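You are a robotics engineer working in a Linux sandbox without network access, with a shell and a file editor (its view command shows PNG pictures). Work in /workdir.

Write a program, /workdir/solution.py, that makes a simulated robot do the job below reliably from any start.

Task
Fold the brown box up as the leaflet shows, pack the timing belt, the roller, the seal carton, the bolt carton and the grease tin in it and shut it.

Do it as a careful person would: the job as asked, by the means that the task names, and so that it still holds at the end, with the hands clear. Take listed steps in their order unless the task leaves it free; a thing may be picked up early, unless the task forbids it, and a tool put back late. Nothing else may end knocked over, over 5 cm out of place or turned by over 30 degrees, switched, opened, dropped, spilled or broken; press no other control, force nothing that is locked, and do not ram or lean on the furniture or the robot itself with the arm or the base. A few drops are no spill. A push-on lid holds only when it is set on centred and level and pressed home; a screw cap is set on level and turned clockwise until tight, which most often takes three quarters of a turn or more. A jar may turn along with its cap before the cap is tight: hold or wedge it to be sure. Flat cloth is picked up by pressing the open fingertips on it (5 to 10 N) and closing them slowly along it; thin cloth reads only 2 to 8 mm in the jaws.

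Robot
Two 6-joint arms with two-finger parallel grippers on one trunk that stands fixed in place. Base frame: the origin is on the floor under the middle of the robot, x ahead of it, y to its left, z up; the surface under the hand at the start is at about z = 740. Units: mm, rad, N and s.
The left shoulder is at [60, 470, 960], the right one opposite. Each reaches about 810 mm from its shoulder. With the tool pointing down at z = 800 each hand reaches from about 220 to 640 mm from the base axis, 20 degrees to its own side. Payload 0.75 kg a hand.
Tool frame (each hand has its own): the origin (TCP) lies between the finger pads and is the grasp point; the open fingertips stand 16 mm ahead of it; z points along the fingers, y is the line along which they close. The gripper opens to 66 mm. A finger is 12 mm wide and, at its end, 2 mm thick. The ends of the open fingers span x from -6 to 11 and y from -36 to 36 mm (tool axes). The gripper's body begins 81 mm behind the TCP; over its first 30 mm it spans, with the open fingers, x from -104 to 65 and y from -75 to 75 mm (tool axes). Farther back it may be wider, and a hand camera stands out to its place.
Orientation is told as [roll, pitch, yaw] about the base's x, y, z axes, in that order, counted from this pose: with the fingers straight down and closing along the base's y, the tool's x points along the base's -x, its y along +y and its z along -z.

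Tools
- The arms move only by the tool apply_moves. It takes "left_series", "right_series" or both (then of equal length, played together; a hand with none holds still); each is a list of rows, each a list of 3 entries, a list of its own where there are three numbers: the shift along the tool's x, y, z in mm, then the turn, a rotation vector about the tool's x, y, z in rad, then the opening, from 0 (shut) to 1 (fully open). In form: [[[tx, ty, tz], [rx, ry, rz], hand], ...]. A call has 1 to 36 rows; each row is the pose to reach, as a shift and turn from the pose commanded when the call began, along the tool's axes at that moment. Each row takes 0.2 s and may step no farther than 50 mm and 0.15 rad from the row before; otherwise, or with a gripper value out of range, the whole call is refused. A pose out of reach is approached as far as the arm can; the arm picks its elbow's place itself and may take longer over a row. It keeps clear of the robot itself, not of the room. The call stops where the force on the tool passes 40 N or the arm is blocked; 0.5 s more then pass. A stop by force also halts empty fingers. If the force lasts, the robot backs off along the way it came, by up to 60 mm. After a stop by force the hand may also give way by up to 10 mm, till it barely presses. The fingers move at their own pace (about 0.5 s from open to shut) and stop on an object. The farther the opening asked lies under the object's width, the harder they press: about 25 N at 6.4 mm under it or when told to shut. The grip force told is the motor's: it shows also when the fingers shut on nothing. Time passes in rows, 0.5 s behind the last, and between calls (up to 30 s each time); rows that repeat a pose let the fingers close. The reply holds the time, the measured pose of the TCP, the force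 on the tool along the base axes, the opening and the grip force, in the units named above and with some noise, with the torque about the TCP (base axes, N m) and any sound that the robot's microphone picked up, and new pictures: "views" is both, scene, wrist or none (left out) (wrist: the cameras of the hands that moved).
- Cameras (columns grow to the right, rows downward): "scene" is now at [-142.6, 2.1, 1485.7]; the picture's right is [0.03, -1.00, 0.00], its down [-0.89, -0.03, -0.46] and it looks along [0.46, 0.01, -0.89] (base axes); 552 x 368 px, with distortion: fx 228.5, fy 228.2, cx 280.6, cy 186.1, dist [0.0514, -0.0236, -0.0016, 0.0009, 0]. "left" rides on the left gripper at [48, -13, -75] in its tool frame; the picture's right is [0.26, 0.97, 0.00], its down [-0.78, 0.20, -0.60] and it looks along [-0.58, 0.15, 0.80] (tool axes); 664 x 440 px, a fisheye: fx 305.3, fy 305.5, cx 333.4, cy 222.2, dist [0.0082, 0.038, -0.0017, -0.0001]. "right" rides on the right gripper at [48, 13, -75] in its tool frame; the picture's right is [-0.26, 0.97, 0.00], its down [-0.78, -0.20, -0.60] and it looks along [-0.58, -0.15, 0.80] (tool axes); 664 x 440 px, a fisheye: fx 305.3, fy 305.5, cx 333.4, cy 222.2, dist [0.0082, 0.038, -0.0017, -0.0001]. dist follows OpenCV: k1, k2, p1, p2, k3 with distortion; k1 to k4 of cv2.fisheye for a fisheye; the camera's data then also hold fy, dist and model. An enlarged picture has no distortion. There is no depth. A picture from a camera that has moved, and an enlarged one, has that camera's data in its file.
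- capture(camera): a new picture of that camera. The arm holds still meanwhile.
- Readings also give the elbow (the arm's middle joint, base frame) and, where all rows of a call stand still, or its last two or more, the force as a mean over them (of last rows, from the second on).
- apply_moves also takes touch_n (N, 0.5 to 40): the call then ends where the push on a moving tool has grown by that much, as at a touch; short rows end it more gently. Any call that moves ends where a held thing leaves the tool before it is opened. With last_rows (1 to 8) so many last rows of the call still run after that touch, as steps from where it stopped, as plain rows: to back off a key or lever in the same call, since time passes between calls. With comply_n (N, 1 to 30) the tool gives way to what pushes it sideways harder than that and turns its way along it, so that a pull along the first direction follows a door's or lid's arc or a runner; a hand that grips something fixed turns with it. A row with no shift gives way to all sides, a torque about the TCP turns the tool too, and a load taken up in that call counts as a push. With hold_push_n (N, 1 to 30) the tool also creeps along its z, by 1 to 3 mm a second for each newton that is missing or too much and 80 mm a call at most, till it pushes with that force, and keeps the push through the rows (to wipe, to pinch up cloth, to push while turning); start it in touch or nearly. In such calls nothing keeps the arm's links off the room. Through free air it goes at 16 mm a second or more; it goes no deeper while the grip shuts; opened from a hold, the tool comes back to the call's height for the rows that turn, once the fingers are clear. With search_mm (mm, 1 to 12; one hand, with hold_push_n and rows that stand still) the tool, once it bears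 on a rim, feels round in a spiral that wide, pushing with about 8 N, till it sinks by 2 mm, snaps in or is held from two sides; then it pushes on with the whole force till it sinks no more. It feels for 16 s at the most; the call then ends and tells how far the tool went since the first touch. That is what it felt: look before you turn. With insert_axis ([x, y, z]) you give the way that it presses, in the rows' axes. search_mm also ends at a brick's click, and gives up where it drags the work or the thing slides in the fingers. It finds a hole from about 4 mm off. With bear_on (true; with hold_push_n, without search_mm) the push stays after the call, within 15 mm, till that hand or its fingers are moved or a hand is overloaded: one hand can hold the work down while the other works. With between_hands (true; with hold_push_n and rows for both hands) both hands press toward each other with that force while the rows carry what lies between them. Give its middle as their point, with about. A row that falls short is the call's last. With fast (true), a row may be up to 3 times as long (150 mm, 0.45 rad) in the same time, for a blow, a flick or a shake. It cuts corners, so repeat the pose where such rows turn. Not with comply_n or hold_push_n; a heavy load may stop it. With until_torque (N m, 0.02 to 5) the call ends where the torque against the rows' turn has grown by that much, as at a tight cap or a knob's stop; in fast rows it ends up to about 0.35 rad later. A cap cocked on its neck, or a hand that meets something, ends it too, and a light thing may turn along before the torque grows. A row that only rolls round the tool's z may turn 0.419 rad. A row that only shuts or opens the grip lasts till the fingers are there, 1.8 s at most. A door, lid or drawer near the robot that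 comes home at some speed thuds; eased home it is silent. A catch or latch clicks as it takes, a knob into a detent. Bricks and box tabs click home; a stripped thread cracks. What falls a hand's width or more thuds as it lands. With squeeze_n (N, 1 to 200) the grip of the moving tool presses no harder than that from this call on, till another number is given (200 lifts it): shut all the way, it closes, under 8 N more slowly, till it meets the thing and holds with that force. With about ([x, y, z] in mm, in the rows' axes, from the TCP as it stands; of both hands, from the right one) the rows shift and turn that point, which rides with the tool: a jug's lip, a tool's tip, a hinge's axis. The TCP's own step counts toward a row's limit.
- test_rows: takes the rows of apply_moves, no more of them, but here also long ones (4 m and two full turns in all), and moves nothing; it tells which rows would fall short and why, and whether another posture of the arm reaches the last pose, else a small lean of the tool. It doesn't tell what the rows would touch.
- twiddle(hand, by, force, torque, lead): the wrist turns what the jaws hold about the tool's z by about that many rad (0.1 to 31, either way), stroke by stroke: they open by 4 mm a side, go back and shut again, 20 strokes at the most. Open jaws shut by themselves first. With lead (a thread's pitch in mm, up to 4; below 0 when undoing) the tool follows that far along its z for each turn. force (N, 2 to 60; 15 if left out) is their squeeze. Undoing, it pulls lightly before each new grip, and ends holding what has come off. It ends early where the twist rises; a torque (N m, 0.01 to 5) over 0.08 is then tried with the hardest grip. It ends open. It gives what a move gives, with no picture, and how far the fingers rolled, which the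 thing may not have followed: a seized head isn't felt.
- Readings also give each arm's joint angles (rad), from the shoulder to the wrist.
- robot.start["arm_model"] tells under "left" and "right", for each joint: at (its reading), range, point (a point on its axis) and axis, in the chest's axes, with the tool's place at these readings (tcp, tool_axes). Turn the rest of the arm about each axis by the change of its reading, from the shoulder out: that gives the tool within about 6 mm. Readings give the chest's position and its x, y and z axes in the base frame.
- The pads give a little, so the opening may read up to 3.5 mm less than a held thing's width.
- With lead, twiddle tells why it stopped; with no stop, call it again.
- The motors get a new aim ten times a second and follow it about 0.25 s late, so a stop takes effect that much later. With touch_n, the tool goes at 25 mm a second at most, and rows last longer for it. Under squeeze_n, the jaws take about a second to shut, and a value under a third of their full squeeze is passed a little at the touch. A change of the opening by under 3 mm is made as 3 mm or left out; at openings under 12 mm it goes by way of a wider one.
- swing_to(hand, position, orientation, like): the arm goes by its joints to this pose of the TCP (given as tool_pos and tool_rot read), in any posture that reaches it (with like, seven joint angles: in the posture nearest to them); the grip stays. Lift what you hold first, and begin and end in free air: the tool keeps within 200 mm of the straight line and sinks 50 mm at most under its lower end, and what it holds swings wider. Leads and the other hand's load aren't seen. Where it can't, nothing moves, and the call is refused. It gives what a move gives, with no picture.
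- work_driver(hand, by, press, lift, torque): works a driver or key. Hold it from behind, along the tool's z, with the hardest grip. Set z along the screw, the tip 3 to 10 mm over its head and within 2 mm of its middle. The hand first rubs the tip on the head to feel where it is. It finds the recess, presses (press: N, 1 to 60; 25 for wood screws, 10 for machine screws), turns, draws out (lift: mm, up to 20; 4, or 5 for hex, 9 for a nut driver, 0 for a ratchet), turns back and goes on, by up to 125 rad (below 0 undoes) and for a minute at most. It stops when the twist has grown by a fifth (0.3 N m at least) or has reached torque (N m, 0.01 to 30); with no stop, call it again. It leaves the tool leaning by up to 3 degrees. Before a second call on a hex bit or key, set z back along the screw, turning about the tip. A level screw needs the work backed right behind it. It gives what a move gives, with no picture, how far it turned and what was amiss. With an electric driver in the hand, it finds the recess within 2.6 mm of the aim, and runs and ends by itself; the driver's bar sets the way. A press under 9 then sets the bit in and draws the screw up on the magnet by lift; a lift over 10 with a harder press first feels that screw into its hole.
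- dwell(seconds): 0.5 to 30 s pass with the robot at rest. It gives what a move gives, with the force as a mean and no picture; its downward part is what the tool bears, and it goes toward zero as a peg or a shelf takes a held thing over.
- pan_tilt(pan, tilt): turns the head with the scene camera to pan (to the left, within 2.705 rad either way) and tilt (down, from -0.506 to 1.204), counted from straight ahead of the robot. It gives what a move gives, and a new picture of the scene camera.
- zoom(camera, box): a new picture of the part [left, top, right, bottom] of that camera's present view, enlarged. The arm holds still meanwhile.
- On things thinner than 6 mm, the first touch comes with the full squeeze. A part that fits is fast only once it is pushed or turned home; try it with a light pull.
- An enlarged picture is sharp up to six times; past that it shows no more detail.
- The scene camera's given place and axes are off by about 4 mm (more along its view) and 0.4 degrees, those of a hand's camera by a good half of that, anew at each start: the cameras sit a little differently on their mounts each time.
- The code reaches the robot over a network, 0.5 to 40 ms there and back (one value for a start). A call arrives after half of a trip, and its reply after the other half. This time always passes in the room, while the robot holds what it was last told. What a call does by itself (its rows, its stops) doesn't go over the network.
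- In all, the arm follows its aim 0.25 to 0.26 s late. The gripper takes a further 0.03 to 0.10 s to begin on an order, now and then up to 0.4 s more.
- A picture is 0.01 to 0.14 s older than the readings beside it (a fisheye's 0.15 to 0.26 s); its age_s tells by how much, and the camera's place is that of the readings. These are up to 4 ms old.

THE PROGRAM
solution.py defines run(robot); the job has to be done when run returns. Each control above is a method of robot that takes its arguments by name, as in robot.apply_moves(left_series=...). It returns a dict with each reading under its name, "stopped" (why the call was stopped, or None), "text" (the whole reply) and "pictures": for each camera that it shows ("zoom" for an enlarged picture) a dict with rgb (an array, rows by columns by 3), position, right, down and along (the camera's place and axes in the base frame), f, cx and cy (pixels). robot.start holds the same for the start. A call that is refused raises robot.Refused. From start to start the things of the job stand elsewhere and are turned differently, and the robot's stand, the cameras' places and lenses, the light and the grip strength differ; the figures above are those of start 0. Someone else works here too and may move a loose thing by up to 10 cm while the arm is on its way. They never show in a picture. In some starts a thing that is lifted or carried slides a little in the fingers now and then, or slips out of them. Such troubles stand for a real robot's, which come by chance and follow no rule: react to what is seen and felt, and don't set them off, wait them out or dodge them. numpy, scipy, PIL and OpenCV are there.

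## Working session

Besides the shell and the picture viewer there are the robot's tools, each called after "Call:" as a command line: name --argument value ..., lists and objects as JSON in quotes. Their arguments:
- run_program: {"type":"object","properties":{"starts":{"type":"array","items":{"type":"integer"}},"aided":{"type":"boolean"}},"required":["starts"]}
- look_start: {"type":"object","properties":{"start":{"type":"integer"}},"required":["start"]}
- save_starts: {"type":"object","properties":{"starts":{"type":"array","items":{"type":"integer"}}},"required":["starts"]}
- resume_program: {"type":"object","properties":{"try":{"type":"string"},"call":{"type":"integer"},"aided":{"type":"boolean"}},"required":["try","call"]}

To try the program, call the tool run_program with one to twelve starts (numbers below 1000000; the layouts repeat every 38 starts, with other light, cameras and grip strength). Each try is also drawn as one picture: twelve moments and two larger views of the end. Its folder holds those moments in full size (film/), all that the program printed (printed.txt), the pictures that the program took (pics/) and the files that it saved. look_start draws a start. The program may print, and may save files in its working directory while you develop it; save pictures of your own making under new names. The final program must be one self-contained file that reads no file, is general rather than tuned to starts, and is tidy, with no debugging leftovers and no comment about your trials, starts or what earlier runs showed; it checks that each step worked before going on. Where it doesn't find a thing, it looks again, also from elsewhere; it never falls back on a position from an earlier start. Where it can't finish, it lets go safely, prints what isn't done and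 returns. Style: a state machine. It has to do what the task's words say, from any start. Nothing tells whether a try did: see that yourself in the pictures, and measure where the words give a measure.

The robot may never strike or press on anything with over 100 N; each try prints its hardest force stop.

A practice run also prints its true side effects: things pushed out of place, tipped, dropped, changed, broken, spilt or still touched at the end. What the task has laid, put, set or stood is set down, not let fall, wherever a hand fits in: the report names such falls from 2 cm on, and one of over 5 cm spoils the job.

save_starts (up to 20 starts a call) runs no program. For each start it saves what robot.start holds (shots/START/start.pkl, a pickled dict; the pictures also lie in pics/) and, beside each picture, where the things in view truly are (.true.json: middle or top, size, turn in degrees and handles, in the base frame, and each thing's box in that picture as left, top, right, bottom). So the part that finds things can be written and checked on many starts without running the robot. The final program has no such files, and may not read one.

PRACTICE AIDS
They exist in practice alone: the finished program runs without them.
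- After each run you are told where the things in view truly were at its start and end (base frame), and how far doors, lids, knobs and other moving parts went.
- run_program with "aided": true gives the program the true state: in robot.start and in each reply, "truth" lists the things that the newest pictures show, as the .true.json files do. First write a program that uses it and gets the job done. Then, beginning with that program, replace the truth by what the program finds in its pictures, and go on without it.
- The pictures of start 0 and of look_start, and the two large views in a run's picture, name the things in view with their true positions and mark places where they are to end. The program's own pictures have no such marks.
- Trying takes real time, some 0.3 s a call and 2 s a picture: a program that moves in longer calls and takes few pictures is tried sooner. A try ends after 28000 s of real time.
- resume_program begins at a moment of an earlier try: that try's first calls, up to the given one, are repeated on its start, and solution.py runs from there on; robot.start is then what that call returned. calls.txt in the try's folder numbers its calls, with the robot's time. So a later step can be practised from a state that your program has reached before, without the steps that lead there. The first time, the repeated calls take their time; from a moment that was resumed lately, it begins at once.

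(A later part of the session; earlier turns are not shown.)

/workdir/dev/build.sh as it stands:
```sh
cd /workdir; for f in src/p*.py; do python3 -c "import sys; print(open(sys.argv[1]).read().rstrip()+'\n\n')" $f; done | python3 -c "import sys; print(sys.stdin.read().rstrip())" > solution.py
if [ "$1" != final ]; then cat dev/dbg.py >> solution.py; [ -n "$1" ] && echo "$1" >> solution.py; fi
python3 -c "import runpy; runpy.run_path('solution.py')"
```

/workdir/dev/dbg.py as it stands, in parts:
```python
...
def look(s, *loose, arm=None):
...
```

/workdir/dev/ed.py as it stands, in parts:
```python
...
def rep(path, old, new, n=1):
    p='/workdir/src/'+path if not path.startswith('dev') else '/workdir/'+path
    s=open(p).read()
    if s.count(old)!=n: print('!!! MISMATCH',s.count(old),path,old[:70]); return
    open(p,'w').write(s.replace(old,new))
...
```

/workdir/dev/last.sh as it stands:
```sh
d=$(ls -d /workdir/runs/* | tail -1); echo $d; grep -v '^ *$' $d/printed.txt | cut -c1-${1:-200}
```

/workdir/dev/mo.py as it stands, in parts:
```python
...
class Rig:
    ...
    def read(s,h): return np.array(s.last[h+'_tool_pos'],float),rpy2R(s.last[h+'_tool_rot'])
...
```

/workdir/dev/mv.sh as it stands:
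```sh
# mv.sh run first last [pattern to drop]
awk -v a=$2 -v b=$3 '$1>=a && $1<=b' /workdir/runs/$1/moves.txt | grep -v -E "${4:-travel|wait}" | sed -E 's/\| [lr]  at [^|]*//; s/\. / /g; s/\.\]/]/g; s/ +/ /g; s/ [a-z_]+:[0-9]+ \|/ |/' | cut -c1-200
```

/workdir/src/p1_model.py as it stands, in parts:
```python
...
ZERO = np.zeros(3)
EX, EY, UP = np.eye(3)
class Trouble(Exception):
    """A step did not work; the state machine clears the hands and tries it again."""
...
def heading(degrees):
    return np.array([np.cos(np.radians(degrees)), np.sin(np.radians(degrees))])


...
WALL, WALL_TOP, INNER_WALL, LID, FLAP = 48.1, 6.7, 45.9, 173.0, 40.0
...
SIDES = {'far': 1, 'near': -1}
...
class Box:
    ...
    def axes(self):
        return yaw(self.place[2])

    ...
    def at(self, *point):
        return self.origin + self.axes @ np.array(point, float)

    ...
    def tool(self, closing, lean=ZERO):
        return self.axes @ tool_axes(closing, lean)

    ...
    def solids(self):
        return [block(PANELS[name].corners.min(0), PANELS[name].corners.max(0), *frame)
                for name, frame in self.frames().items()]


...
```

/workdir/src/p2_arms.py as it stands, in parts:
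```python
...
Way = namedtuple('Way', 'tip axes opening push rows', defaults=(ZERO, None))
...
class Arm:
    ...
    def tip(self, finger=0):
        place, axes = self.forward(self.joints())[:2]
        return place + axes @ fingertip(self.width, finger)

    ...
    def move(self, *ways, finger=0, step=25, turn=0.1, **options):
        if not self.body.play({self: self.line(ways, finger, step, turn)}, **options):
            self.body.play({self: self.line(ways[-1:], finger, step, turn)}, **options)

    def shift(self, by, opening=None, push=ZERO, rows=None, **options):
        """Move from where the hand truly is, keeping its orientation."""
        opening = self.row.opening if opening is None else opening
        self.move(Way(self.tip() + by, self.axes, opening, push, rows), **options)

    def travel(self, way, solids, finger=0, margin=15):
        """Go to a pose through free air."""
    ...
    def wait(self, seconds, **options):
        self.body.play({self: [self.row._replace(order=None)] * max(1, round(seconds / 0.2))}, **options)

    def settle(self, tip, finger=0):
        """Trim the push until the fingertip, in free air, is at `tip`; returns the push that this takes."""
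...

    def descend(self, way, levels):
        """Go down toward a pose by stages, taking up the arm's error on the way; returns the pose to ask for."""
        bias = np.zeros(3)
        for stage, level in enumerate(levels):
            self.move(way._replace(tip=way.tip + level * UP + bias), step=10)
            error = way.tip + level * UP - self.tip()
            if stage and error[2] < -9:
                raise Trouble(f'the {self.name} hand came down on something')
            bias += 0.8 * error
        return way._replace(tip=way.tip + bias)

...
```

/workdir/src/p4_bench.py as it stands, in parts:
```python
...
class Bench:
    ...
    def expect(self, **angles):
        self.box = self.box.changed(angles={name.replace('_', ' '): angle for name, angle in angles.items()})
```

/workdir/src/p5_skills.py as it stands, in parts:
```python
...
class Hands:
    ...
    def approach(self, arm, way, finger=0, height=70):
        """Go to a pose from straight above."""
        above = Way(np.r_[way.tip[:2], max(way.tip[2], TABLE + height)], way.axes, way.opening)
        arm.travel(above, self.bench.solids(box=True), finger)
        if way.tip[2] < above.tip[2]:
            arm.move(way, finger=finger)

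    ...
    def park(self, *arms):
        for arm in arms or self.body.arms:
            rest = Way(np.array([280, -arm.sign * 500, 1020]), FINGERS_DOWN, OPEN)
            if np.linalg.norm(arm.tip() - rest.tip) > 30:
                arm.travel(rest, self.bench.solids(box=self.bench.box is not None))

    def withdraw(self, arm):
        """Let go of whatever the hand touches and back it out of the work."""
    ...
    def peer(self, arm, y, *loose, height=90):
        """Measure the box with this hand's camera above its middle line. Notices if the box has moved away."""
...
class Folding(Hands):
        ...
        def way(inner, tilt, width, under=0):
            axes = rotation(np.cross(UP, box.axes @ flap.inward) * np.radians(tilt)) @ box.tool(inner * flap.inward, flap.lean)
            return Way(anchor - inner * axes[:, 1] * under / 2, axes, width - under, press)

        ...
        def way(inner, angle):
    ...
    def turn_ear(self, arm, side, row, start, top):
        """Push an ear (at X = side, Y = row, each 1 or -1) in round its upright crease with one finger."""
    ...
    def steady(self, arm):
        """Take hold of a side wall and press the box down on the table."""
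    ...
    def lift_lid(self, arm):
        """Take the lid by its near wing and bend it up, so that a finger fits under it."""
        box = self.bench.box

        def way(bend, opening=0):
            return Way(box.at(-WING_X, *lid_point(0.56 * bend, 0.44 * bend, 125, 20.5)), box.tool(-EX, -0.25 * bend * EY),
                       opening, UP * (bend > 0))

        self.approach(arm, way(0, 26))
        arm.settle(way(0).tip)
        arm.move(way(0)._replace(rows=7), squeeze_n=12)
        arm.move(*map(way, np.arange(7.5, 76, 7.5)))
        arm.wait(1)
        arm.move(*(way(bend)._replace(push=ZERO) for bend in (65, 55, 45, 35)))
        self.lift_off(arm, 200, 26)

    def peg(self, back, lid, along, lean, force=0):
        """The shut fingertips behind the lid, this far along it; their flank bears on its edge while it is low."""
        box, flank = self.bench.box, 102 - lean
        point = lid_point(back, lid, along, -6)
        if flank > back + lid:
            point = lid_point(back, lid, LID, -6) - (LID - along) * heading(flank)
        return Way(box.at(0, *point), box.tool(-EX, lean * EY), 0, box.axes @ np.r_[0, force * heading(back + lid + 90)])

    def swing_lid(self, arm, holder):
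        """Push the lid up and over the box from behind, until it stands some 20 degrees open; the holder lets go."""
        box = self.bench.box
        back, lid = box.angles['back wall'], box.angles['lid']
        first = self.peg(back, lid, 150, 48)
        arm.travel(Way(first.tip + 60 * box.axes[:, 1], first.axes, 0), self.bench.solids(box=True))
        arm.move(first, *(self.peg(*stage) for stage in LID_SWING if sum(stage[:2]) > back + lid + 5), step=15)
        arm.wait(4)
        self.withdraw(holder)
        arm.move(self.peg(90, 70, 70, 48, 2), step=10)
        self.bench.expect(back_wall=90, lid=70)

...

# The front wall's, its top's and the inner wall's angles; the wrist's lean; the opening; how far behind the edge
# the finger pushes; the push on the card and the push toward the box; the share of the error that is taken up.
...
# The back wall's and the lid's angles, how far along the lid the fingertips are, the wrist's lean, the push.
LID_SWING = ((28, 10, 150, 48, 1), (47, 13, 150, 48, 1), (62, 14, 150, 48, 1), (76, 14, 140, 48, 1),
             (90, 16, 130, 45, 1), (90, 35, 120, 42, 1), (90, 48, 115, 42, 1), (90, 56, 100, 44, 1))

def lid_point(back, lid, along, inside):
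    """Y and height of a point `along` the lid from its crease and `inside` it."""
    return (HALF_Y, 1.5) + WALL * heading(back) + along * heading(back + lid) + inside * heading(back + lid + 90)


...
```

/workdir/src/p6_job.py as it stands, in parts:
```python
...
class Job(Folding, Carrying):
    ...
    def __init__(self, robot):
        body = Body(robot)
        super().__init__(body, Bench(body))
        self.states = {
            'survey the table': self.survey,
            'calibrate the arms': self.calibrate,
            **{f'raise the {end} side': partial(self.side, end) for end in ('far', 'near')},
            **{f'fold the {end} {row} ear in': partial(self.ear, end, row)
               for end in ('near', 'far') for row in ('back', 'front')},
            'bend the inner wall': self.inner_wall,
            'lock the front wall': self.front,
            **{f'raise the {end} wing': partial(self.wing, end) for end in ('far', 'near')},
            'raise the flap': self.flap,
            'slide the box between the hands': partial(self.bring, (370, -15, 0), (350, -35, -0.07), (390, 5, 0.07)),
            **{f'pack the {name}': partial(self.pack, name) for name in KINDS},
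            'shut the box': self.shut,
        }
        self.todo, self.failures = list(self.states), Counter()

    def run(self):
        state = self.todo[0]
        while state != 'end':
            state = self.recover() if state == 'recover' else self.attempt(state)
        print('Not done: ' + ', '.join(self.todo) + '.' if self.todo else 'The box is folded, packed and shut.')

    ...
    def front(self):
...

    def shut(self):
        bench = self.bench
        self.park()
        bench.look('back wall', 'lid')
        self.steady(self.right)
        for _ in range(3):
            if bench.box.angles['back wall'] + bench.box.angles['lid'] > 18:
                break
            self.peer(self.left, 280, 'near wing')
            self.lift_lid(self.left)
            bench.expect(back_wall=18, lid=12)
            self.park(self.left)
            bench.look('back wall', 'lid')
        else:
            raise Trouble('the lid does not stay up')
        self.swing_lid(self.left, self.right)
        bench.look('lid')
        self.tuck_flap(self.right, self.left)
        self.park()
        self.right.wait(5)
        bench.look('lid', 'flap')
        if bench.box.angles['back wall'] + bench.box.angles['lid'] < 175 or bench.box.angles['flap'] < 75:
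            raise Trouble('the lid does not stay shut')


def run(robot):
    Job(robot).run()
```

```bash
cd /workdir && cat > /tmp/e.py <<'EOF'
exec(open('/workdir/dev/ed.py').read())
rep(E, """        self.approach(arm, way(0, 26))
        arm.settle(way(0).tip)
""", """        self.approach(arm, way(0, 26))
""")
rep(F, """        self.steady(self.right)
        for _ in range(3):
            if bench.box.angles['back wall'] + bench.box.angles['lid'] > 18:
                break
""", """        self.steady(self.right)
        for _ in range(3):
            if bench.box.angles['back wall'] + bench.box.angles['lid'] > 18:
                break
            self.peer(self.left, 115)
            for side in SIDES.values():
                self.turn_ear(self.left, side, 1, 72, 104)
""")
EOF
python3 /tmp/e.py && sh dev/build.sh "FILM=1; MAX_FAIL=1" && cat dev/ed.py
```

```text
import sys
def rep(path, old, new, n=1):
    p='/workdir/src/'+path if not path.startswith('dev') else '/workdir/'+path
    s=open(p).read()
    if s.count(old)!=n: print('!!! MISMATCH',s.count(old),path,old[:70]); return
    open(p,'w').write(s.replace(old,new))
A,B,C,D,E,F='p1_model.py','p2_arms.py','p3_vision.py','p4_bench.py','p5_skills.py','p6_job.py'
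```

Call:
resume_program --try "086_start13" --call 884 --aided true

```text
start 13: the program ran to its end; ended at 1683 s after 152 calls; force stops 0; side effects: none; picture: runs/088_start13/film.png
truly, at the start (base frame, mm): brown box middle [442.0, -35.0, 741.0], turned 11.0 degrees; timing belt middle [571.0, -476.0, 753.0], turned 46.0 degrees; brown box inside top [442.0, -34.0, 743.0], turned 11.0 degrees; roller middle [442.0, -368.0, 753.0], turned -108.0 degrees; seal carton middle [327.0, 390.0, 751.0], turned -64.0 degrees; bolt carton middle [462.0, 466.0, 752.0], turned 13.0 degrees; grease tin middle [612.0, 274.0, 752.0], turned -44.0 degrees; brown box left lid wing middle [284.0, 167.0, 741.0], turned to 0.0 degrees (shut 90.0, open 0.0); brown box lid middle [398.0, 187.0, 741.0], turned to 0.0 degrees (shut 90.0, open 0.0); brown box left back ear middle [296.0, 53.0, 741.0], turned to 0.0 degrees (shut 90.0, open 0.0); brown box back wall middle [419.0, 78.0, 741.0], turned to -0.0 degrees (shut 90.0, open 0.0); brown box left side middle [319.0, -60.0, 741.0], turned to 0.0 degrees (shut 90.0, open 0.0); brown box lid flap middle [377.0, 291.0, 741.0], turned to 0.0 degrees (shut 90.0, open 0.0); brown box left front ear middle [342.0, -175.0, 741.0], turned to -0.0 degrees (shut 90.0, open 0.0); brown box right lid wing middle [511.0, 212.0, 741.0], turned to 0.0 degrees (shut 90.0, open 0.0); brown box right back ear middle [543.0, 102.0, 741.0], turned to 0.0 degrees (shut 90.0, open 0.0)
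truly, at the end (base frame, mm): brown box middle [385.0, -31.0, 741.0], turned -9.0 degrees; brown box inside top [385.0, -29.0, 743.0], turned -9.0 degrees; vice jaw middle [233.0, -780.0, 950.0], slid to -0.0 (shut 0.0, open 80.0); vice screw bar middle [158.0, -780.0, 926.0], turned to -0.0 degrees (shut 0.0, open 200.0); scrap tray middle [475.0, 710.0, 753.0], turned -90.0 degrees
truly, parts that move: brown box left lid wing turns from 90 (shut) to 0 (open) degrees: 0 at the start, 0 to 90.8 on the way, 88.4 at the end; brown box lid turns from 90 (shut) to 0 (open) degrees: 0 at the start, 0 to 88.4 on the way, 85.9 at the end; brown box left back ear turns from 90 (shut) to 0 (open) degrees: 0 at the start, 0 to 104.1 on the way, 90 at the end; brown box back wall turns from 90 (shut) to 0 (open) degrees: -0 at the start, -0 to 90.5 on the way, 90.5 at the end; brown box left side turns from 90 (shut) to 0 (open) degrees: 0 at the start, 0 to 91.3 on the way, 91.3 at the end; brown box lid flap turns from 90 (shut) to 0 (open) degrees: 0 at the start, -35.4 to 54.2 on the way, 3.8 at the end; brown box left front ear turns from 90 (shut) to 0 (open) degrees: -0 at the start, -0 to 89.6 on the way, 89.6 at the end; brown box right lid wing turns from 90 (shut) to 0 (open) degrees: 0 at the start, 0 to 89 on the way, 88.3 at the end
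```

```bash
cd /workdir && sh dev/last.sh 170; sh dev/mv.sh 088_start13 861 1100 "travel|wait|descend|approach" | sed -E 's/fw=[0-9]+ |wt=[0-9]+ |iw=[0-9]+ |[fn]fe=[0-9]+ //g' | awk 'NR<4 || /turn_ear/==0'
```

```text
/workdir/runs/088_start13
restored /workdir/runs/086_start13/st_1538.5_279.pkl 1538.6
== shut the box @call 863 t=1539
  look0[864] s q=0.99 at [376.3 -14.4  -3.1] err [3.3 4.6 0.8] bw=1/0 l=-1/-0 nbe=88/74
  steady[874] w=2.2 fw=89 wt=90 iw=90 fs=90 fbe=76 ns=90 nbe=74 nw=88
  look1[879] l q=0.99 at [376.6 -12.3  -3.6] err [3.6 6.5 0.3] nbe=88/74
  look2[928] l q=0.98 at [376.5 -13.2  -3.5] err [3.3 5.  0.5] fbe=75/86 nw=91/88
  lift_lid[942] w=26.5 fw=89 wt=89 iw=90 bw=10 l=13 flap=54 ns=90 nbe=87 nw=88
  look3[945] s q=0.99 at [376.5 -13.3  -3.3] err [3.5 4.7 0.6] bw=10/10 l=12/13 fbe=76/86
  swing_lid[955] w=0.0 fw=89 wt=89 bw=84 l=72 flap=-17 fbe=89 ns=91 nbe=89 nw=90
  look4[956] s q=0.95 at [388.5 -23.6  -8.3] err [ 6.3  2.8 -2.2] l=67/72 flap=56/-17 fbe=76/89
  tuck_flap[1004] w=48.3 fw=89 wt=89 iw=90 bw=90 l=86 flap=4 fbe=90 fwg=88 nbe=90
  look5[1011] s q=0.97 at [388.3 -26.9  -8.2] err [3.5 3.7 0.6] l=87/86 flap=3/4 fbe=77/90
Failed to shut the box: the lid does not stay shut.
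== shut the box @call 1013 t=1683
Not done: shut the box.
final 
874 steady:1384 | r* at [274 -40 39] err [-0.2 -2.9 -7.5] push [ 0 0 -10] F [-1 -4 14] w 2.2/0 g 16 # fs=90 fbe=76 ns=90 nbe=74 nw=88
885 turn_ear:1320 | l* at [418 92 25] err [-4.9 3.5 -8.9] push [0 0 0] F [-3 2 2] w 65.7/66 g 0 
887 turn_ear:1323 | l* at [417 90 25] err [-2.7 4.2 -8.2] push [0 0 0] F [-3 2 1] w 65.7/66 g 0 
934 lift_lid:1397 | l* at [296 257 22] err [-3.4 4.2 -4.3] push [0 0 0] F [ 0 -0 3] w 2.2/0 g 13 
936 lift_lid:1398 | l* at [288 132 160] err [ 0.3 4.6 -6.1] push [0 0 1] F [-2 6 2] w 2.2/0 g 12 
940 lift_lid:1400 | l* at [294 220 106] err [-0.8 0.2 -2 ] push [0 0 0] F [ 4 -4 -1] w 2.4/0 g 12 
942 lift_off:1108 lift_lid:1401 | l* at [293 220 200] err [-2 1.3 -5 ] push [0 0 0] F [ 1 -1 -2] w 26.5/26 g 0 
949 swing_lid:1417 | l* at [377 -1 110] err [13.1 2.1 32.1] push [-0 -1 -1] F [-11 21 32] w 0.0/0 g 20 
953 withdraw:1126 swing_lid:1419 | r* at [281 -92 90] err [-1.4 -1.9 -5.1] push [0 0 0] F [ 2 2 -2] w 14.3/14 g 0 # bw=77 l=60 flap=-6 fwg=89 ns=91 nw=89
955 swing_lid:1420 | l* at [378 14 79] err [-1.9 -1.1 0.2] push [-0 -1 -2] F [ 1 -2 10] w 0.0/0 g 20 # bw=84 l=72 flap=-17 fbe=89 ns=91 nbe=89 nw=90
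960 tuck_flap:1438 | r* at [378 -97 107] err [-0.8 -3.3 -7.6] push [0 0 0] F [2 0 2] w 48.3/48 g 0 # bw=88 l=79 flap=5 ns=91 nbe=90 nw=89
962 settle:521 tuck_flap:1439 | r* at [378 -97 107] err [-2.6 -1.9 -7.8] push [-0 0 5] F [-1 -2 -0] w 48.3/48 g 0 # bw=88 l=79 flap=6 ns=91 nbe=90 nw=89
964 settle:521 tuck_flap:1439 | r* at [378 -97 107] err [-1.8 0.3 -7.6] push [ 0 0 10] F [ 1 2 -0] w 48.3/48 g 0 # bw=88 l=79 flap=6 ns=91 nbe=90 nw=89
966 settle:521 tuck_flap:1439 | r* at [378 -97 107] err [-2.4 0.4 -7 ] push [-1 -1 15] F [ 2 2 -2] w 48.3/48 g 0 # bw=88 l=79 flap=6 ns=91 nbe=90 nw=89
968 settle:521 tuck_flap:1439 | r* at [378 -97 107] err [-0.7 1.2 -2.8] push [-1 -3 20] F [-1 0 -3] w 48.3/48 g 0 # bw=88 l=79 flap=6 ns=91 nbe=90 nw=89
970 tuck_flap:1440 | r* at [378 -97 95] err [3.5 4.8 9.7] push [-1 -3 19] F [-1 0 0] w 48.3/48 g 0 # bw=88 l=79 flap=6 ns=91 nbe=90 nw=89
972 tuck_flap:1443 | l* at [404 79 38] err [-3.5 5.2 -7.7] push [0 0 0] F [-2 2 2] w 0.0/0 g 20 
974 settle:521 tuck_flap:1444 | l* at [404 79 38] err [-0.2 1.5 -4.5] push [ 2 -3 3] F [-2 1 -0] w 0.0/0 g 20 
976 settle:521 tuck_flap:1444 | l* at [404 79 38] err [ 0.9 -0.2 -3.1] push [ 1 -2 6] F [-2 1 0] w 0.0/0 g 19 
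978 settle:521 tuck_flap:1444 | l* at [404 79 38] err [ 0.5 -0.7 -2.7] push [-0 -1 9] F [-0 0 -0] w 0.0/0 g 19 
980 settle:521 tuck_flap:1444 | l* at [404 79 38] err [ 0.6 -1.4 -2.2] push [-2 1 12] F [-1 -0 -1] w 0.0/0 g 19 
982 tuck_flap:1445 | l* at [403 73 38] err [-2.3 -1.2 -5.1] push [-0 -2 0] F [0 2 1] w 0.0/0 g 20 
984 tuck_flap:1451 | r* at [378 -95 92] err [ 3.4 8 13.3] push [-1 -1 19] F [ 4 4 -2] w 48.3/48 g 0 # bw=90 l=75 flap=6 fbe=90 fwg=89 nbe=90
986 tuck_flap:1451 | r* at [379 -88 88] err [3 2.3 8.3] push [-2 -3 13] F [ 3 3 -0] w 48.3/48 g 0 # bw=90 l=78 flap=6 fbe=90 fwg=89 nbe=90
988 tuck_flap:1451 | r* at [381 -78 84] err [ 0.7 -1.8 1.2] push [-3 -3 10] F [-3 -3 2] w 48.4/48 g 0 # bw=90 l=82 flap=6 fbe=90 fwg=89 nbe=90
990 tuck_flap:1451 | r* at [380 -79 75] err [-0.3 1.5 2.9] push [-3 -3 9] F [ 0 -0 3] w 48.3/48 g 0 # bw=90 l=84 flap=6 fbe=90 fwg=88 nbe=90
992 tuck_flap:1451 | r* at [380 -79 67] err [-1.8 -0.8 -0 ] push [-3 -3 8] F [-3 -3 1] w 48.2/48 g 0 # bw=90 l=87 flap=6 fbe=90 fwg=88 nbe=90
994 tuck_flap:1451 | r* at [380 -84 64] err [ 1.6 -4.2 -2 ] push [-3 -5 8] F [-3 -2 2] w 48.2/48 g 0 # bw=90 l=88 flap=6 fbe=90 fwg=88 nbe=90
996 tuck_flap:1451 | r* at [379 -88 58] err [-0.5 -3 -1.6] push [-3 -4 8] F [-3 -4 2] w 48.2/48 g 0 # bw=90 l=88 flap=6 fbe=90 fwg=88 nbe=90
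998 tuck_flap:1451 | r* at [379 -88 52] err [-0.3 -2.9 2.3] push [-3 -3 7] F [-3 -6 8] w 48.6/48 g 1 # bw=90 l=88 flap=6 fbe=90 fwg=88 nbe=90
1000 tuck_flap:1451 | r* at [379 -88 52] err [-0.2 -2.9 2.2] push [-3 -3 4] F [-3 -5 11] w 48.6/48 g 1 # bw=90 l=88 flap=4 fbe=90 fwg=88 nbe=90
1002 shift:496 tuck_flap:1453 | r* at [379 -91 134] err [ -2.6 -4 -11 ] push [0 0 0] F [-0 -1 -1] w 48.3/48 g 0 # bw=90 l=86 flap=4 fbe=90 nbe=90 nw=88
1004 tuck_flap:1454 | l* at [403 101 41] err [-3.9 2.8 -7.9] push [0 0 0] F [ 2 -2 -2] w 0.0/0 g 20 # bw=90 l=86 flap=4 fbe=90 fwg=88 nbe=90
```

View /workdir/runs/088_start13/film.png

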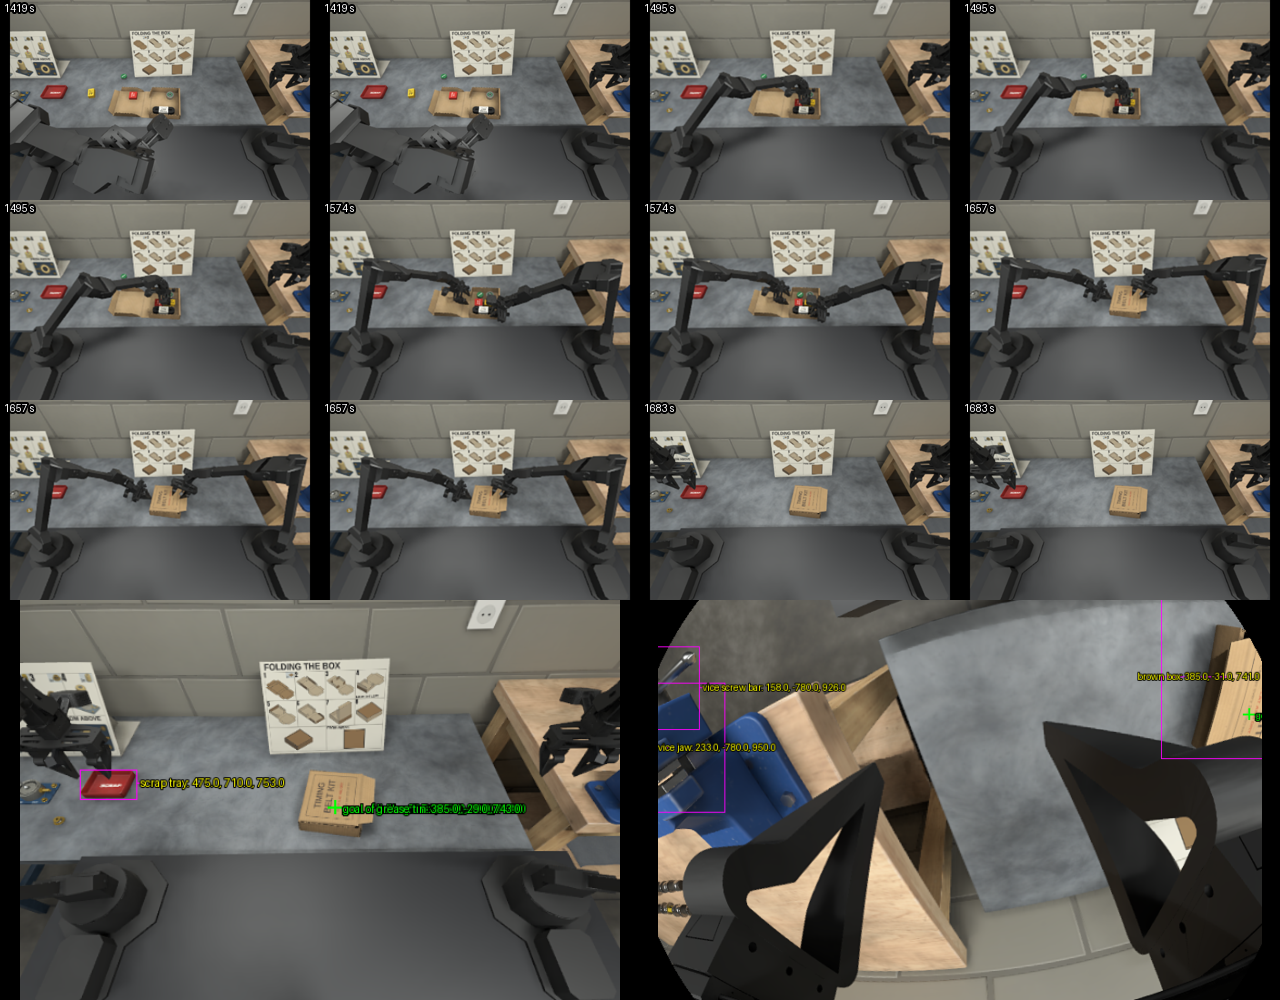

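```bash
cd /workdir && ls runs/088_start13/pics | sed -n 38,60p | tr '\n' ' '; cat dev/mont.py; grep -E "^94[5-9]|^95[0-5]" runs/088_start13/moves.txt | cut -c1-260
```

```text
1034_zoom.png 1036_zoom.json 1036_zoom.png 1038_zoom.json 1038_zoom.png 1040_zoom.json 1040_zoom.png 1042_zoom.json 1042_zoom.png 1043_zoom.json 1043_zoom.png 1045_zoom.json 1045_zoom.png 1047_zoom.json 1047_zoom.png 1049_zoom.json 1049_zoom.png 1051_zoom.json 1051_zoom.png 1053_zoom.json 1053_zoom.png 1054_zoom.json 1054_zoom.png import sys,glob
from PIL import Image
run=sys.argv[1]; fs=sorted(glob.glob(f'/workdir/runs/{run}*/pics/*.png'),key=lambda f:int(f.split('/')[-1].split('_')[0]))
sel=[fs[int(i)] for i in sys.argv[2:]]; print([f.split('/')[-1] for f in sel])
n=len(sel); c=2 if n<=4 else 3; w=1320//c; h=w*2//3
W=Image.new('RGB',(w*c,h*((n+c-1)//c)))
for i,f in enumerate(sel): W.paste(Image.open(f).resize((w,h)),(w*(i%c),h*(i//c)))
W.save('/tmp/a.png')
947 travel:508 swing_lid:1416 shut:1916 | l* at [396. 334.  51.] err [-4.6  2.1 -5.2] push [0. 0. 0.] F [0. 0. 1.] w 0.0/0 g 19 | r  at [274. -40.  39.] err [-0.  -2.4 -7.7] push [  0.   0. -10.] F [ 0. -0. 11.] w 2.2/0 g 16 # fw=89 wt=89 iw=90 l=13 flap=54 fw
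949 swing_lid:1417 shut:1916 | l* at [377.  -1. 110.] err [13.1  2.1 32.1] push [-0. -1. -1.] F [-11.  21.  32.] w 0.0/0 g 20 | r  at [274. -40.  39.] err [ 8.9 -8.  -9.6] push [  0.   0. -10.] F [ 1. -7.  5.] w 2.7/0 g 16 # fw=89 wt=89 iw=90 l=45 flap=-30 fwg
951 wait:511 swing_lid:1418 shut:1916 | l* at [377.  -1. 110.] err [14.6  3.4 25.8] push [-0. -1. -1.] F [-8. 17. 29.] w 0.0/0 g 19 | r  at [274. -40.  39.] err [  9.6  -9.5 -10.9] push [  0.   0. -10.] F [ 2. -6.  6.] w 2.2/0 g 16 # fw=89 wt=89 iw=90 bw=73 l=
953 withdraw:1126 swing_lid:1419 shut:1916 | l  at [377.  -1. 110.] err [13.4  1.8 10.5] push [-0. -1. -1.] F [ 1.  2. 15.] w 0.0/0 g 20 | r* at [281. -92.  90.] err [-1.4 -1.9 -5.1] push [0. 0. 0.] F [ 2.  2. -2.] w 14.3/14 g 0 # fw=89 wt=89 iw=90 bw=77 l=60 
955 swing_lid:1420 shut:1916 | l* at [378.  14.  79.] err [-1.9 -1.1  0.2] push [-0. -1. -2.] F [ 1. -2. 10.] w 0.0/0 g 20 # fw=89 wt=89 bw=84 l=72 flap=-17 fbe=89 ns=91 nbe=89 nw=90
```

```bash
cd /workdir && python3 - <<'EOF'
import glob
from PIL import Image
fs=sorted(glob.glob('/workdir/runs/088_start13/pics/*.png'),key=lambda f:int(f.split('/')[-1].split('_')[0]))
print([ (i,f.split('/')[-1][:-4]) for i,f in enumerate(fs)][36:56])
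EOF
python3 dev/mont.py 088 44 45 46 47
```

```text
[(36, '1026_zoom'), (37, '1028_zoom'), (38, '1030_zoom'), (39, '1032_zoom'), (40, '1034_zoom'), (41, '1036_zoom'), (42, '1038_zoom'), (43, '1040_zoom'), (44, '1042_zoom'), (45, '1043_zoom'), (46, '1045_zoom'), (47, '1047_zoom'), (48, '1049_zoom'), (49, '1051_zoom'), (50, '1053_zoom'), (51, '1054_zoom'), (52, '1056_zoom'), (53, '1058_zoom'), (54, '1060_zoom'), (55, '1062_zoom')]
['1042_zoom.png', '1043_zoom.png', '1045_zoom.png', '1047_zoom.png']
```

View /tmp/a.png

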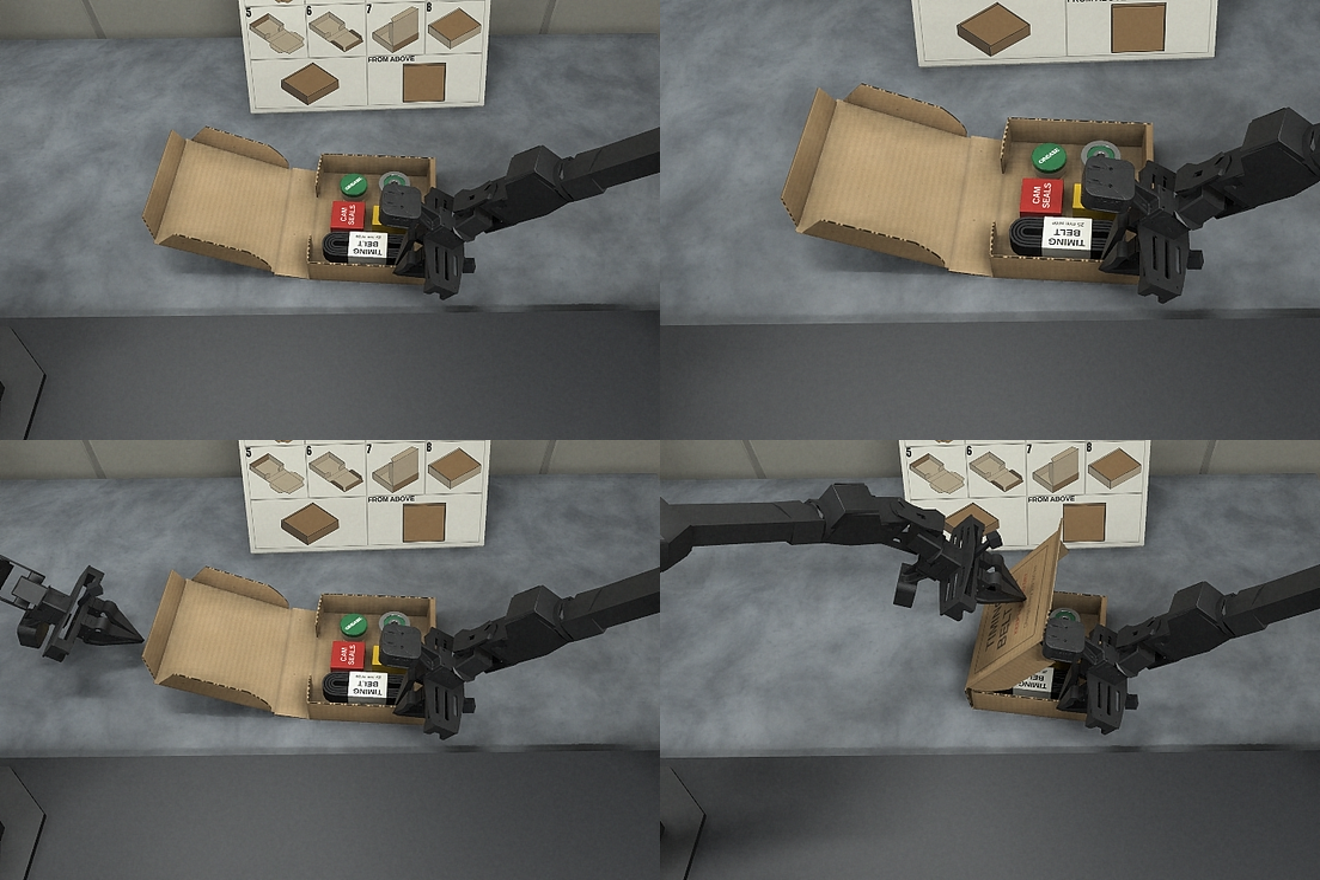

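```bash
cd /workdir && grep -l "101.5,-42" dev/*.py; for f in $(grep -l "101.5,-42" dev/*.py); do echo "## $f"; cut -c1-220 $f | head -50; done; grep -n "def aimQ" -A8 dev/*.py | cut -c1-200
```

```text
dev/e33.py
dev/e34.py
dev/e38.py
## dev/e33.py
def lidpt(tb,tl,s,h=0):
    a=np.radians(tb); c=np.radians(tb+tl); u=np.array([np.cos(c),np.sin(c)])
    return np.array([91.6,1.5])+48.1*np.array([np.cos(a),np.sin(a)])+s*u+h*np.array([-u[1],u[0]])
def pegQ(L,lean):
    Q=aimQ(L,(1,0,0),(0,lean,0)); return Q if (Q[:,0]@L.B[:,1])<0 else Q@Rz(np.pi)
def peg(L,tb,tl,s,lean,F=0,extra=0):
    c=np.radians(tb+tl); p=lidpt(tb,tl,s,-6); n=np.array([-np.sin(c),np.cos(c)]); f=np.radians(90+12-lean)
    if f>c: p=lidpt(tb,tl,173,-6)-(173-s)*np.array([np.cos(f),np.sin(f)])
    return L.W(0,*p),pegQ(L,lean),0,L.B@np.r_[0,F*n+[extra,0]]
def lidang(L):
    t=L.b.truth(); v=(np.array(SEEN['brown box lid']['pivot'])-L.W(0,91.6,1.5))@L.B; return np.degrees(np.arctan2(v[2],v[1])),L.ang('lid')
def run(robot):
    L=Lab(robot); b=L.b; W=L.W; L.locate(); h='left'
    Q=fk('right',b.aim['right'])[1]; b.go('right',(W(0,-88,22),Q,26,Z3,2)); L.locate()
    Q=aimQ(L,(1,0,0),(0,-35,0)); Q=Q if Q[2,0]<0 else Q@Rz(np.pi); t=W(101.5,-42,27)
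    L.hop('right',t,Q,30,z=90); b.settle('right',t); b.go('right',(t,Q,0,b.push['right'],2),(t,Q,0,b.push['right']-10*UP,3)); L.locate(); L.sh('right')
    tb,tl=lidang(L); print(tb,tl); t,Q,w,F=peg(L,tb,tl,152,50)
    L.hop(h,t+L.B@[0,40,0],Q,0,z=150)
    def go(*S): b.go(h,*[peg(L,*e) for e in S],step=15); print(S[-1],np.round(lidang(L)),np.array(b.last[h+'_ft_force']),angs(b))
    go((tb,tl,152,50),(28,10,150,50,1),(47,13,150,50,1),(62,14,150,50,1))
    for T in (.4,3,10,30):
        go((76,14,140,50,1),(90,16,130,45,1))
        for i in range(int(T/7)+1): b.wait(h,T/(int(T/7)+1))
        go((70,10,140,50),(40,4,150,50)); b.wait(h,3); print('T',T,lidang(L))
    print('clock',b.last['clock'])
    print(' '*2000)
## dev/e34.py
def lidpt(tb,tl,s,h=0):
    a=np.radians(tb); c=np.radians(tb+tl); u=np.array([np.cos(c),np.sin(c)])
    return np.array([91.6,1.5])+48.1*np.array([np.cos(a),np.sin(a)])+s*u+h*np.array([-u[1],u[0]])
def pegQ(L,lean):
    Q=aimQ(L,(1,0,0),(0,lean,0)); return Q if (Q[:,0]@L.B[:,1])<0 else Q@Rz(np.pi)
def peg(L,tb,tl,s,lean,F=0,extra=0):
    c=np.radians(tb+tl); p=lidpt(tb,tl,s,-6); n=np.array([-np.sin(c),np.cos(c)]); f=np.radians(90+12-lean)
    if f>c: p=lidpt(tb,tl,173,-6)-(173-s)*np.array([np.cos(f),np.sin(f)])
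    return L.W(0,*p),pegQ(L,lean),0,L.B@np.r_[0,F*n+[extra,0]]
def lidang(L):
    t=L.b.truth(); v=(np.array(SEEN['brown box lid']['pivot'])-L.W(0,91.6,1.5))@L.B; return np.degrees(np.arctan2(v[2],v[1])),L.ang('lid')
def run(robot):
    L=Lab(robot); b=L.b; W=L.W; L.locate(); h='left'
    def go(*S): b.go(h,*[peg(L,*e) for e in S],step=15); print(S[-1],np.round(lidang(L)),np.array(b.last[h+'_ft_force']),angs(b))
    go((47,10,150,50,1),(62,14,150,50,1),(76,14,140,50,1),(90,16,130,45,1)); go((90,35,110,42,1),(90,48,100,40,1)); go((90,58,100,40,1))
    print('clock',b.last['clock'])
    Q=fk('right',b.aim['right'])[1]; t=W(101.5,-42,27); b.go('right',(t,Q,14,Z3,3),(t-Q[:,2]*70,Q,14,Z3)); L.sh('right'); L.locate()
    go((90,68,100,40,2)); go((90,76,100,40,2)); go((90,82,110,40,2)); go((90,90,120,40,3)); go((90,92,120,40,8))
    b.wait(h,2); print('clock',b.last['clock'])
    t=b.tip(h); Q=pegQ(L,40)
    for z in (10,30,60,100): b.go(h,(t+UP*z,Q,0,Z3)); b.wait(h,1); print(z,lidang(L),angs(b))
    print(' '*2000)
## dev/e38.py
exec(open('/workdir/dev/lid.py').read()); exec(open('/workdir/dev/pack.py').read())
def raise_flap(L,h,name,hinge,d,Lf,pitch,top,lean=0,a=10,k=KH):
    for i in range(3):
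        L.locate(); th=L.ang(name)
        if th>22: break
        Pinch(L,h,name,hinge,d,Lf,pitch,a=a).stroke(th)
    L.locate(); Sweep(L,h,name,hinge,d,Lf,pitch,lean,k=k,deep=10).run(L.ang(name),top)
def run(robot):
    L=Lab(robot); b=L.b; W=L.W; L.locate(); h='left'
    raise_flap(L,'left','lid flap',(0,312.7),(0,-1,0),40,(0,0,0),96,k=.3)
    unhold(L,'right'); b.go('right',(W(0,100,130),fk('right',b.aim['right'])[1],20,Z3))
    Q=aimQ(L,(1,0,0),(0,-20,0)); Q=Q if Q[2,0]<0 else Q@Rz(np.pi); t=W(101.5,-42,27)
    L.hop('right',t+UP*35,Q,30,z=110); b.settle('right',t+UP*35); f=b.push['right']; b.go('right',(t,Q,30,f)); b.go('right',(t,Q,0,f,2),(t,Q,0,f-10*UP,3)); L.locate(); L.sh('right')
    Q=pegQ(L,0); L.hop(h,W(-97,265,22),Q,24); b.settle(h,W(-97,265,22)); b.go(h,(W(-97,265,22),Q,0,Z3,2),kw=dict(squeeze_n=12)); b.wait(h,1); L.sh(h)
    for t in (30,60):
        b.go(h,*[(W(-97,*lidpt(u*.56,u*.44,125.3,20.5)),pegQ(L,-u*.3),0,UP*1) for u in np.linspace(t-30,t,5)[1:]]); L.sh(h,t); print(lidang(L))
    b.wait(h,1); u=24; b.go(h,*[(W(-97,*lidpt(u*.56,u*.44,125.3,20.5)),pegQ(L,-u*.3),0,Z3) for u in (50,40,30,24)]); t=b.tip(h); Q=pegQ(L,-7)
    b.go(h,(t,Q,24,Z3,2),(t+UP*60,Q,24,Z3),kw=dict(squeeze_n=200)); L.sh(h,'off')
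    tb,tl=lidang(L); print(tb,tl); t,Q,w,F=peg(L,tb,tl,152,50)
    L.hop(h,t+L.B@[0,60,0],Q,0,z=150)
    def go(*S): b.go(h,*[peg(L,*e) for e in S],step=15); print(S[-1],np.round(lidang(L)),np.array(b.last[h+'_ft_force']),angs(b))
    go((tb,tl,152,50),(28,10,150,50,1),(47,13,150,50,1),(62,14,150,50,1),(76,14,140,50,1),(90,16,130,45,1)); go((70,10,140,50),(36,2,150,50))
    t=b.tip(h); b.go(h,(t+[0,120,0],Q,0,Z3)); L.park(h,np.array([450,400,950.]))
    h='right'; Q=fk(h,b.aim[h])[1]; t=b.tip(h); b.go(h,(t+np.array([360,-40,740])-L.o,Q,0,-3*UP),step=15); b.go(h,(b.tip(h),Q,0,Z3,3)); L.locate(); print(L.o,L.yaw)
    t=b.tip(h); b.go(h,(t,Q,30,Z3,3),(t-Q[:,2]*90,Q,30,Z3)); L.locate(); print(L.o,L.yaw); print('clock',b.last['clock'])
    pickplace(L,h,'timing belt',np.array([647,-276.]),-160,43,(-55,3),0)
    pickplace(L,h,'roller',np.array([495,-353.]),0,50,(58,-33),90); L.park(h)
    h='left'
    pickplace(L,h,'seal carton',np.array([696,361.]),65,50,(0,36),90)
    pickplace(L,h,'bolt carton',np.array([570,406.]),-100,36,(0,-33),0)
    tb,tl=lidang(L); print(tb,tl); t,Q,w,F=peg(L,tb,tl,150,50)
    b.play(left=b.jplan(h,np.array([540,400,980.]),Q,0)); b.play(left=b.jplan(h,t+L.B@[0,90,30],Q,0)); b.go(h,(t+L.B@[0,40,0],Q,0,Z3))
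    go((tb,tl,150,50),(47,10,150,50,1),(62,14,150,50,1),(76,14,140,50,1),(90,16,130,45,1)); go((90,35,120,42,1),(90,48,120,40,1)); go((90,58,120,40,1))
    go((90,72,120,30,2)); print('clock',b.last['clock'])
    print(' '*2000)
dev/fold.py:4:def aimQ(L,y,lean):
dev/fold.py-5-    """closing axis y (box frame); lean: vector (deg) toward which the body leans"""
dev/fold.py-6-    lean=np.array(lean,float); return L.B@rv(np.cross(UP,np.radians(lean)))@frame(-UP,y)
dev/fold.py-7-def hold(L,h,at,toward,lean=40,P=28,w=66,sg=1):
dev/fold.py-8-    toward=np.array(toward,float); Q=aimQ(L,sg*np.cross(-UP,toward),toward*lean); t=L.W(*at,4+5*np.sin(np.radians(lean)))
dev/fold.py-9-    L.hop(h,t+UP*10,Q,w); L.b.go(h,(t,Q,w,-P*UP),step=5); L.sh(h,'hold')
dev/fold.py-10-def unhold(L,h):
dev/fold.py-11-    b=L.b; Q=fk(h,b.aim[h])[1]; t=b.tip(h); b.go(h,(t,Q,b.grip[h],Z3),(t+UP*70,Q,b.grip[h],Z3))
dev/fold.py-12-class Sweep:
```

```bash
cd /workdir && cat > /tmp/e.py <<'EOF'
exec(open('/workdir/dev/ed.py').read())
s=open('src/'+E).read()
a=s.index("    def swing_lid(self, arm, holder):"); b=s.index("# The front wall's, its top's")
s=s[:a]+'''    def swing_lid(self, arm, stages):
        """Push the lid up and over from behind, through those of these stages that lie ahead of it."""
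        box = self.bench.box
        back, lid = box.angles['back wall'], box.angles['lid']
        ahead = [stage for stage in stages if sum(stage[:2]) > back + lid + 5] or stages[-1:]
        first = self.peg(back, lid, *ahead[0][2:4])
        behind = box.axes @ np.r_[0, heading(max(0, back + lid - 90))]
        arm.travel(Way(first.tip + 50 * behind, first.axes, 0), self.bench.solids(box=True))
        arm.move(first, *(self.peg(*stage) for stage in ahead), step=15)
        arm.wait(4)
        self.bench.expect(back_wall=90, lid=stages[-1][1])

    def tuck_flap(self, arm, backstop):
        """With one finger on the lid and one on the flap, bend the flap in and steer it down behind the front wall."""
        box, opening, bias = self.bench.box, 48, np.zeros(3)

        def on_flap(lid, flap, radius=28):
            return lid_point(90, lid, LID, 0) + radius * heading(90 + lid + flap) + 2 * heading(lid + flap)

        def way(lid, front, forward=0, down=1):
            along = [lid_point(90, lid, s, -2.5) for s in np.arange(100, LID, 0.25)]
            rear = min(along, key=lambda p: abs(np.linalg.norm(p - front) - opening) + 1000 * (p[0] < front[0]))
            lean = np.degrees(np.arctan2(*(rear - front)[::-1]))
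            return Way(box.at(0, *rear) + bias, box.tool(EY, -lean * EY), opening, box.axes @ (0, forward, -down))

        first = way(72, on_flap(72, min(48, box.angles['flap'] - 6)))
        arm.travel(Way(first.tip + 60 * UP, first.axes, opening), self.bench.solids(box=True), 1)
        bias += arm.descend(first._replace(push=ZERO), (45, 30, 15), 1).tip - first.tip
        arm.move(first._replace(tip=first.tip + bias), finger=1, step=5)

        stop = Way(box.at(0, 106, 38), box.tool(-EX, 45 * EY), 0)
        backstop.move(Way(backstop.tip() + 10 * UP, stop.axes, 0), stop._replace(tip=stop.tip + 45 * UP))
        stop = backstop.descend(stop, (30, 15))
        backstop.move(stop, Way(stop.tip - 8.5 * box.axes[:, 1], stop.axes, 0, -2.5 * box.axes[:, 1], 4))

        stages = [(72, on_flap(72, 60), 2), (72, on_flap(72, 80), 2), (72, on_flap(72, 103), 2),
                  (76, on_flap(76, 103, 26), 2), (80, (-79, 60), 2), (83, (-85, 59)), (87, (-89, 56), 0, 2),
                  (90, (-89, 52), 0, 4), (90, (-89, 52), 0, 6)]
        for stage in stages:
            arm.move(way(*stage), finger=1, step=5, turn=0.04)
            bias += 0.4 * (way(*stage).tip - bias - arm.tip(1))
        arm.shift(80 * UP)
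        backstop.move(Way(backstop.tip() + box.axes @ (0, 30, 10), stop.axes, 0), step=5)
        self.bench.expect(back_wall=90, lid=90, flap=90)


'''+s[b:]
open('src/'+E,'w').write(s)
rep(E, """LID_SWING = ((28, 10, 150, 48, 1), (47, 13, 150, 48, 1), (62, 14, 150, 48, 1), (76, 14, 140, 48, 1),
             (90, 16, 130, 45, 1), (90, 35, 120, 42, 1), (90, 48, 115, 42, 1), (90, 56, 100, 44, 1))""",
"""LID_UP = ((28, 10, 150, 48, 1), (47, 13, 150, 48, 1), (62, 14, 150, 48, 1), (76, 14, 140, 48, 1), (90, 12, 130, 45, 1))
LID_OVER = (*LID_UP, (90, 35, 120, 42, 1), (90, 48, 115, 42, 1), (90, 58, 100, 44, 1), (90, 70, 70, 48, 2))""")
rep(B, """    def descend(self, way, levels):""", """    def descend(self, way, levels, finger=0):""")
rep(B, """            self.move(way._replace(tip=way.tip + level * UP + bias), step=10)
            error = way.tip + level * UP - self.tip()""", """            self.move(way._replace(tip=way.tip + level * UP + bias), finger=finger, step=10)
            error = way.tip + level * UP - self.tip(finger)""")
s=open('src/'+F).read()
a=s.index("    def shut(self):"); b=s.index("def run(robot):")
s=s[:a]+'''    def opening(self):
        """Measure how far the lid has come round, from 0 (flat on the table) to 180 degrees (shut)."""
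        self.bench.look('back wall', 'lid')
        return self.bench.box.angles['back wall'] + self.bench.box.angles['lid']

    def raise_lid(self):
        self.park()
        self.opening()
        self.steady(self.right)
        for _ in range(3):
            if self.opening() > 16:
                break
            self.peer(self.left, 115)
            for side in SIDES.values():
                self.turn_ear(self.left, side, 1, 72, 104)
            self.peer(self.left, 280, 'near wing')
            self.lift_lid(self.left)
            self.bench.expect(back_wall=12, lid=12)
            self.park(self.left)
        else:
            raise Trouble('the lid does not stay up')
        self.swing_lid(self.left, LID_UP)
        self.withdraw(self.right)
        self.left.move(self.peg(70, 8, 140, 48), self.peg(40, 0, 150, 48), self.peg(28, 0, 190, 48), step=15)
        self.bench.expect(back_wall=48, lid=6)
        self.park()
        self.opening()
        if self.bench.box.angles['back wall'] < 25:
            raise Trouble('the back wall did not come up')

    def shut(self):
        bench = self.bench
        self.park()
        self.opening()
        self.swing_lid(self.left, LID_OVER)
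        bench.look('lid')
        self.tuck_flap(self.right, self.left)
        self.park()
        self.right.wait(5)
        bench.look('lid', 'flap')
        if bench.box.angles['back wall'] + bench.box.angles['lid'] < 175 or bench.box.angles['flap'] < 75:
            raise Trouble('the lid does not stay shut')


'''+s[b:]
s=s.replace("""            'shut the box': self.shut,""","""            'raise the lid': self.raise_lid,
            'shut the box': self.shut,""")
open('src/'+F,'w').write(s)
EOF
python3 /tmp/e.py && sh dev/build.sh "FILM=1; MAX_FAIL=1; FROM='raise the lid'"
```

```text
(no output)
```

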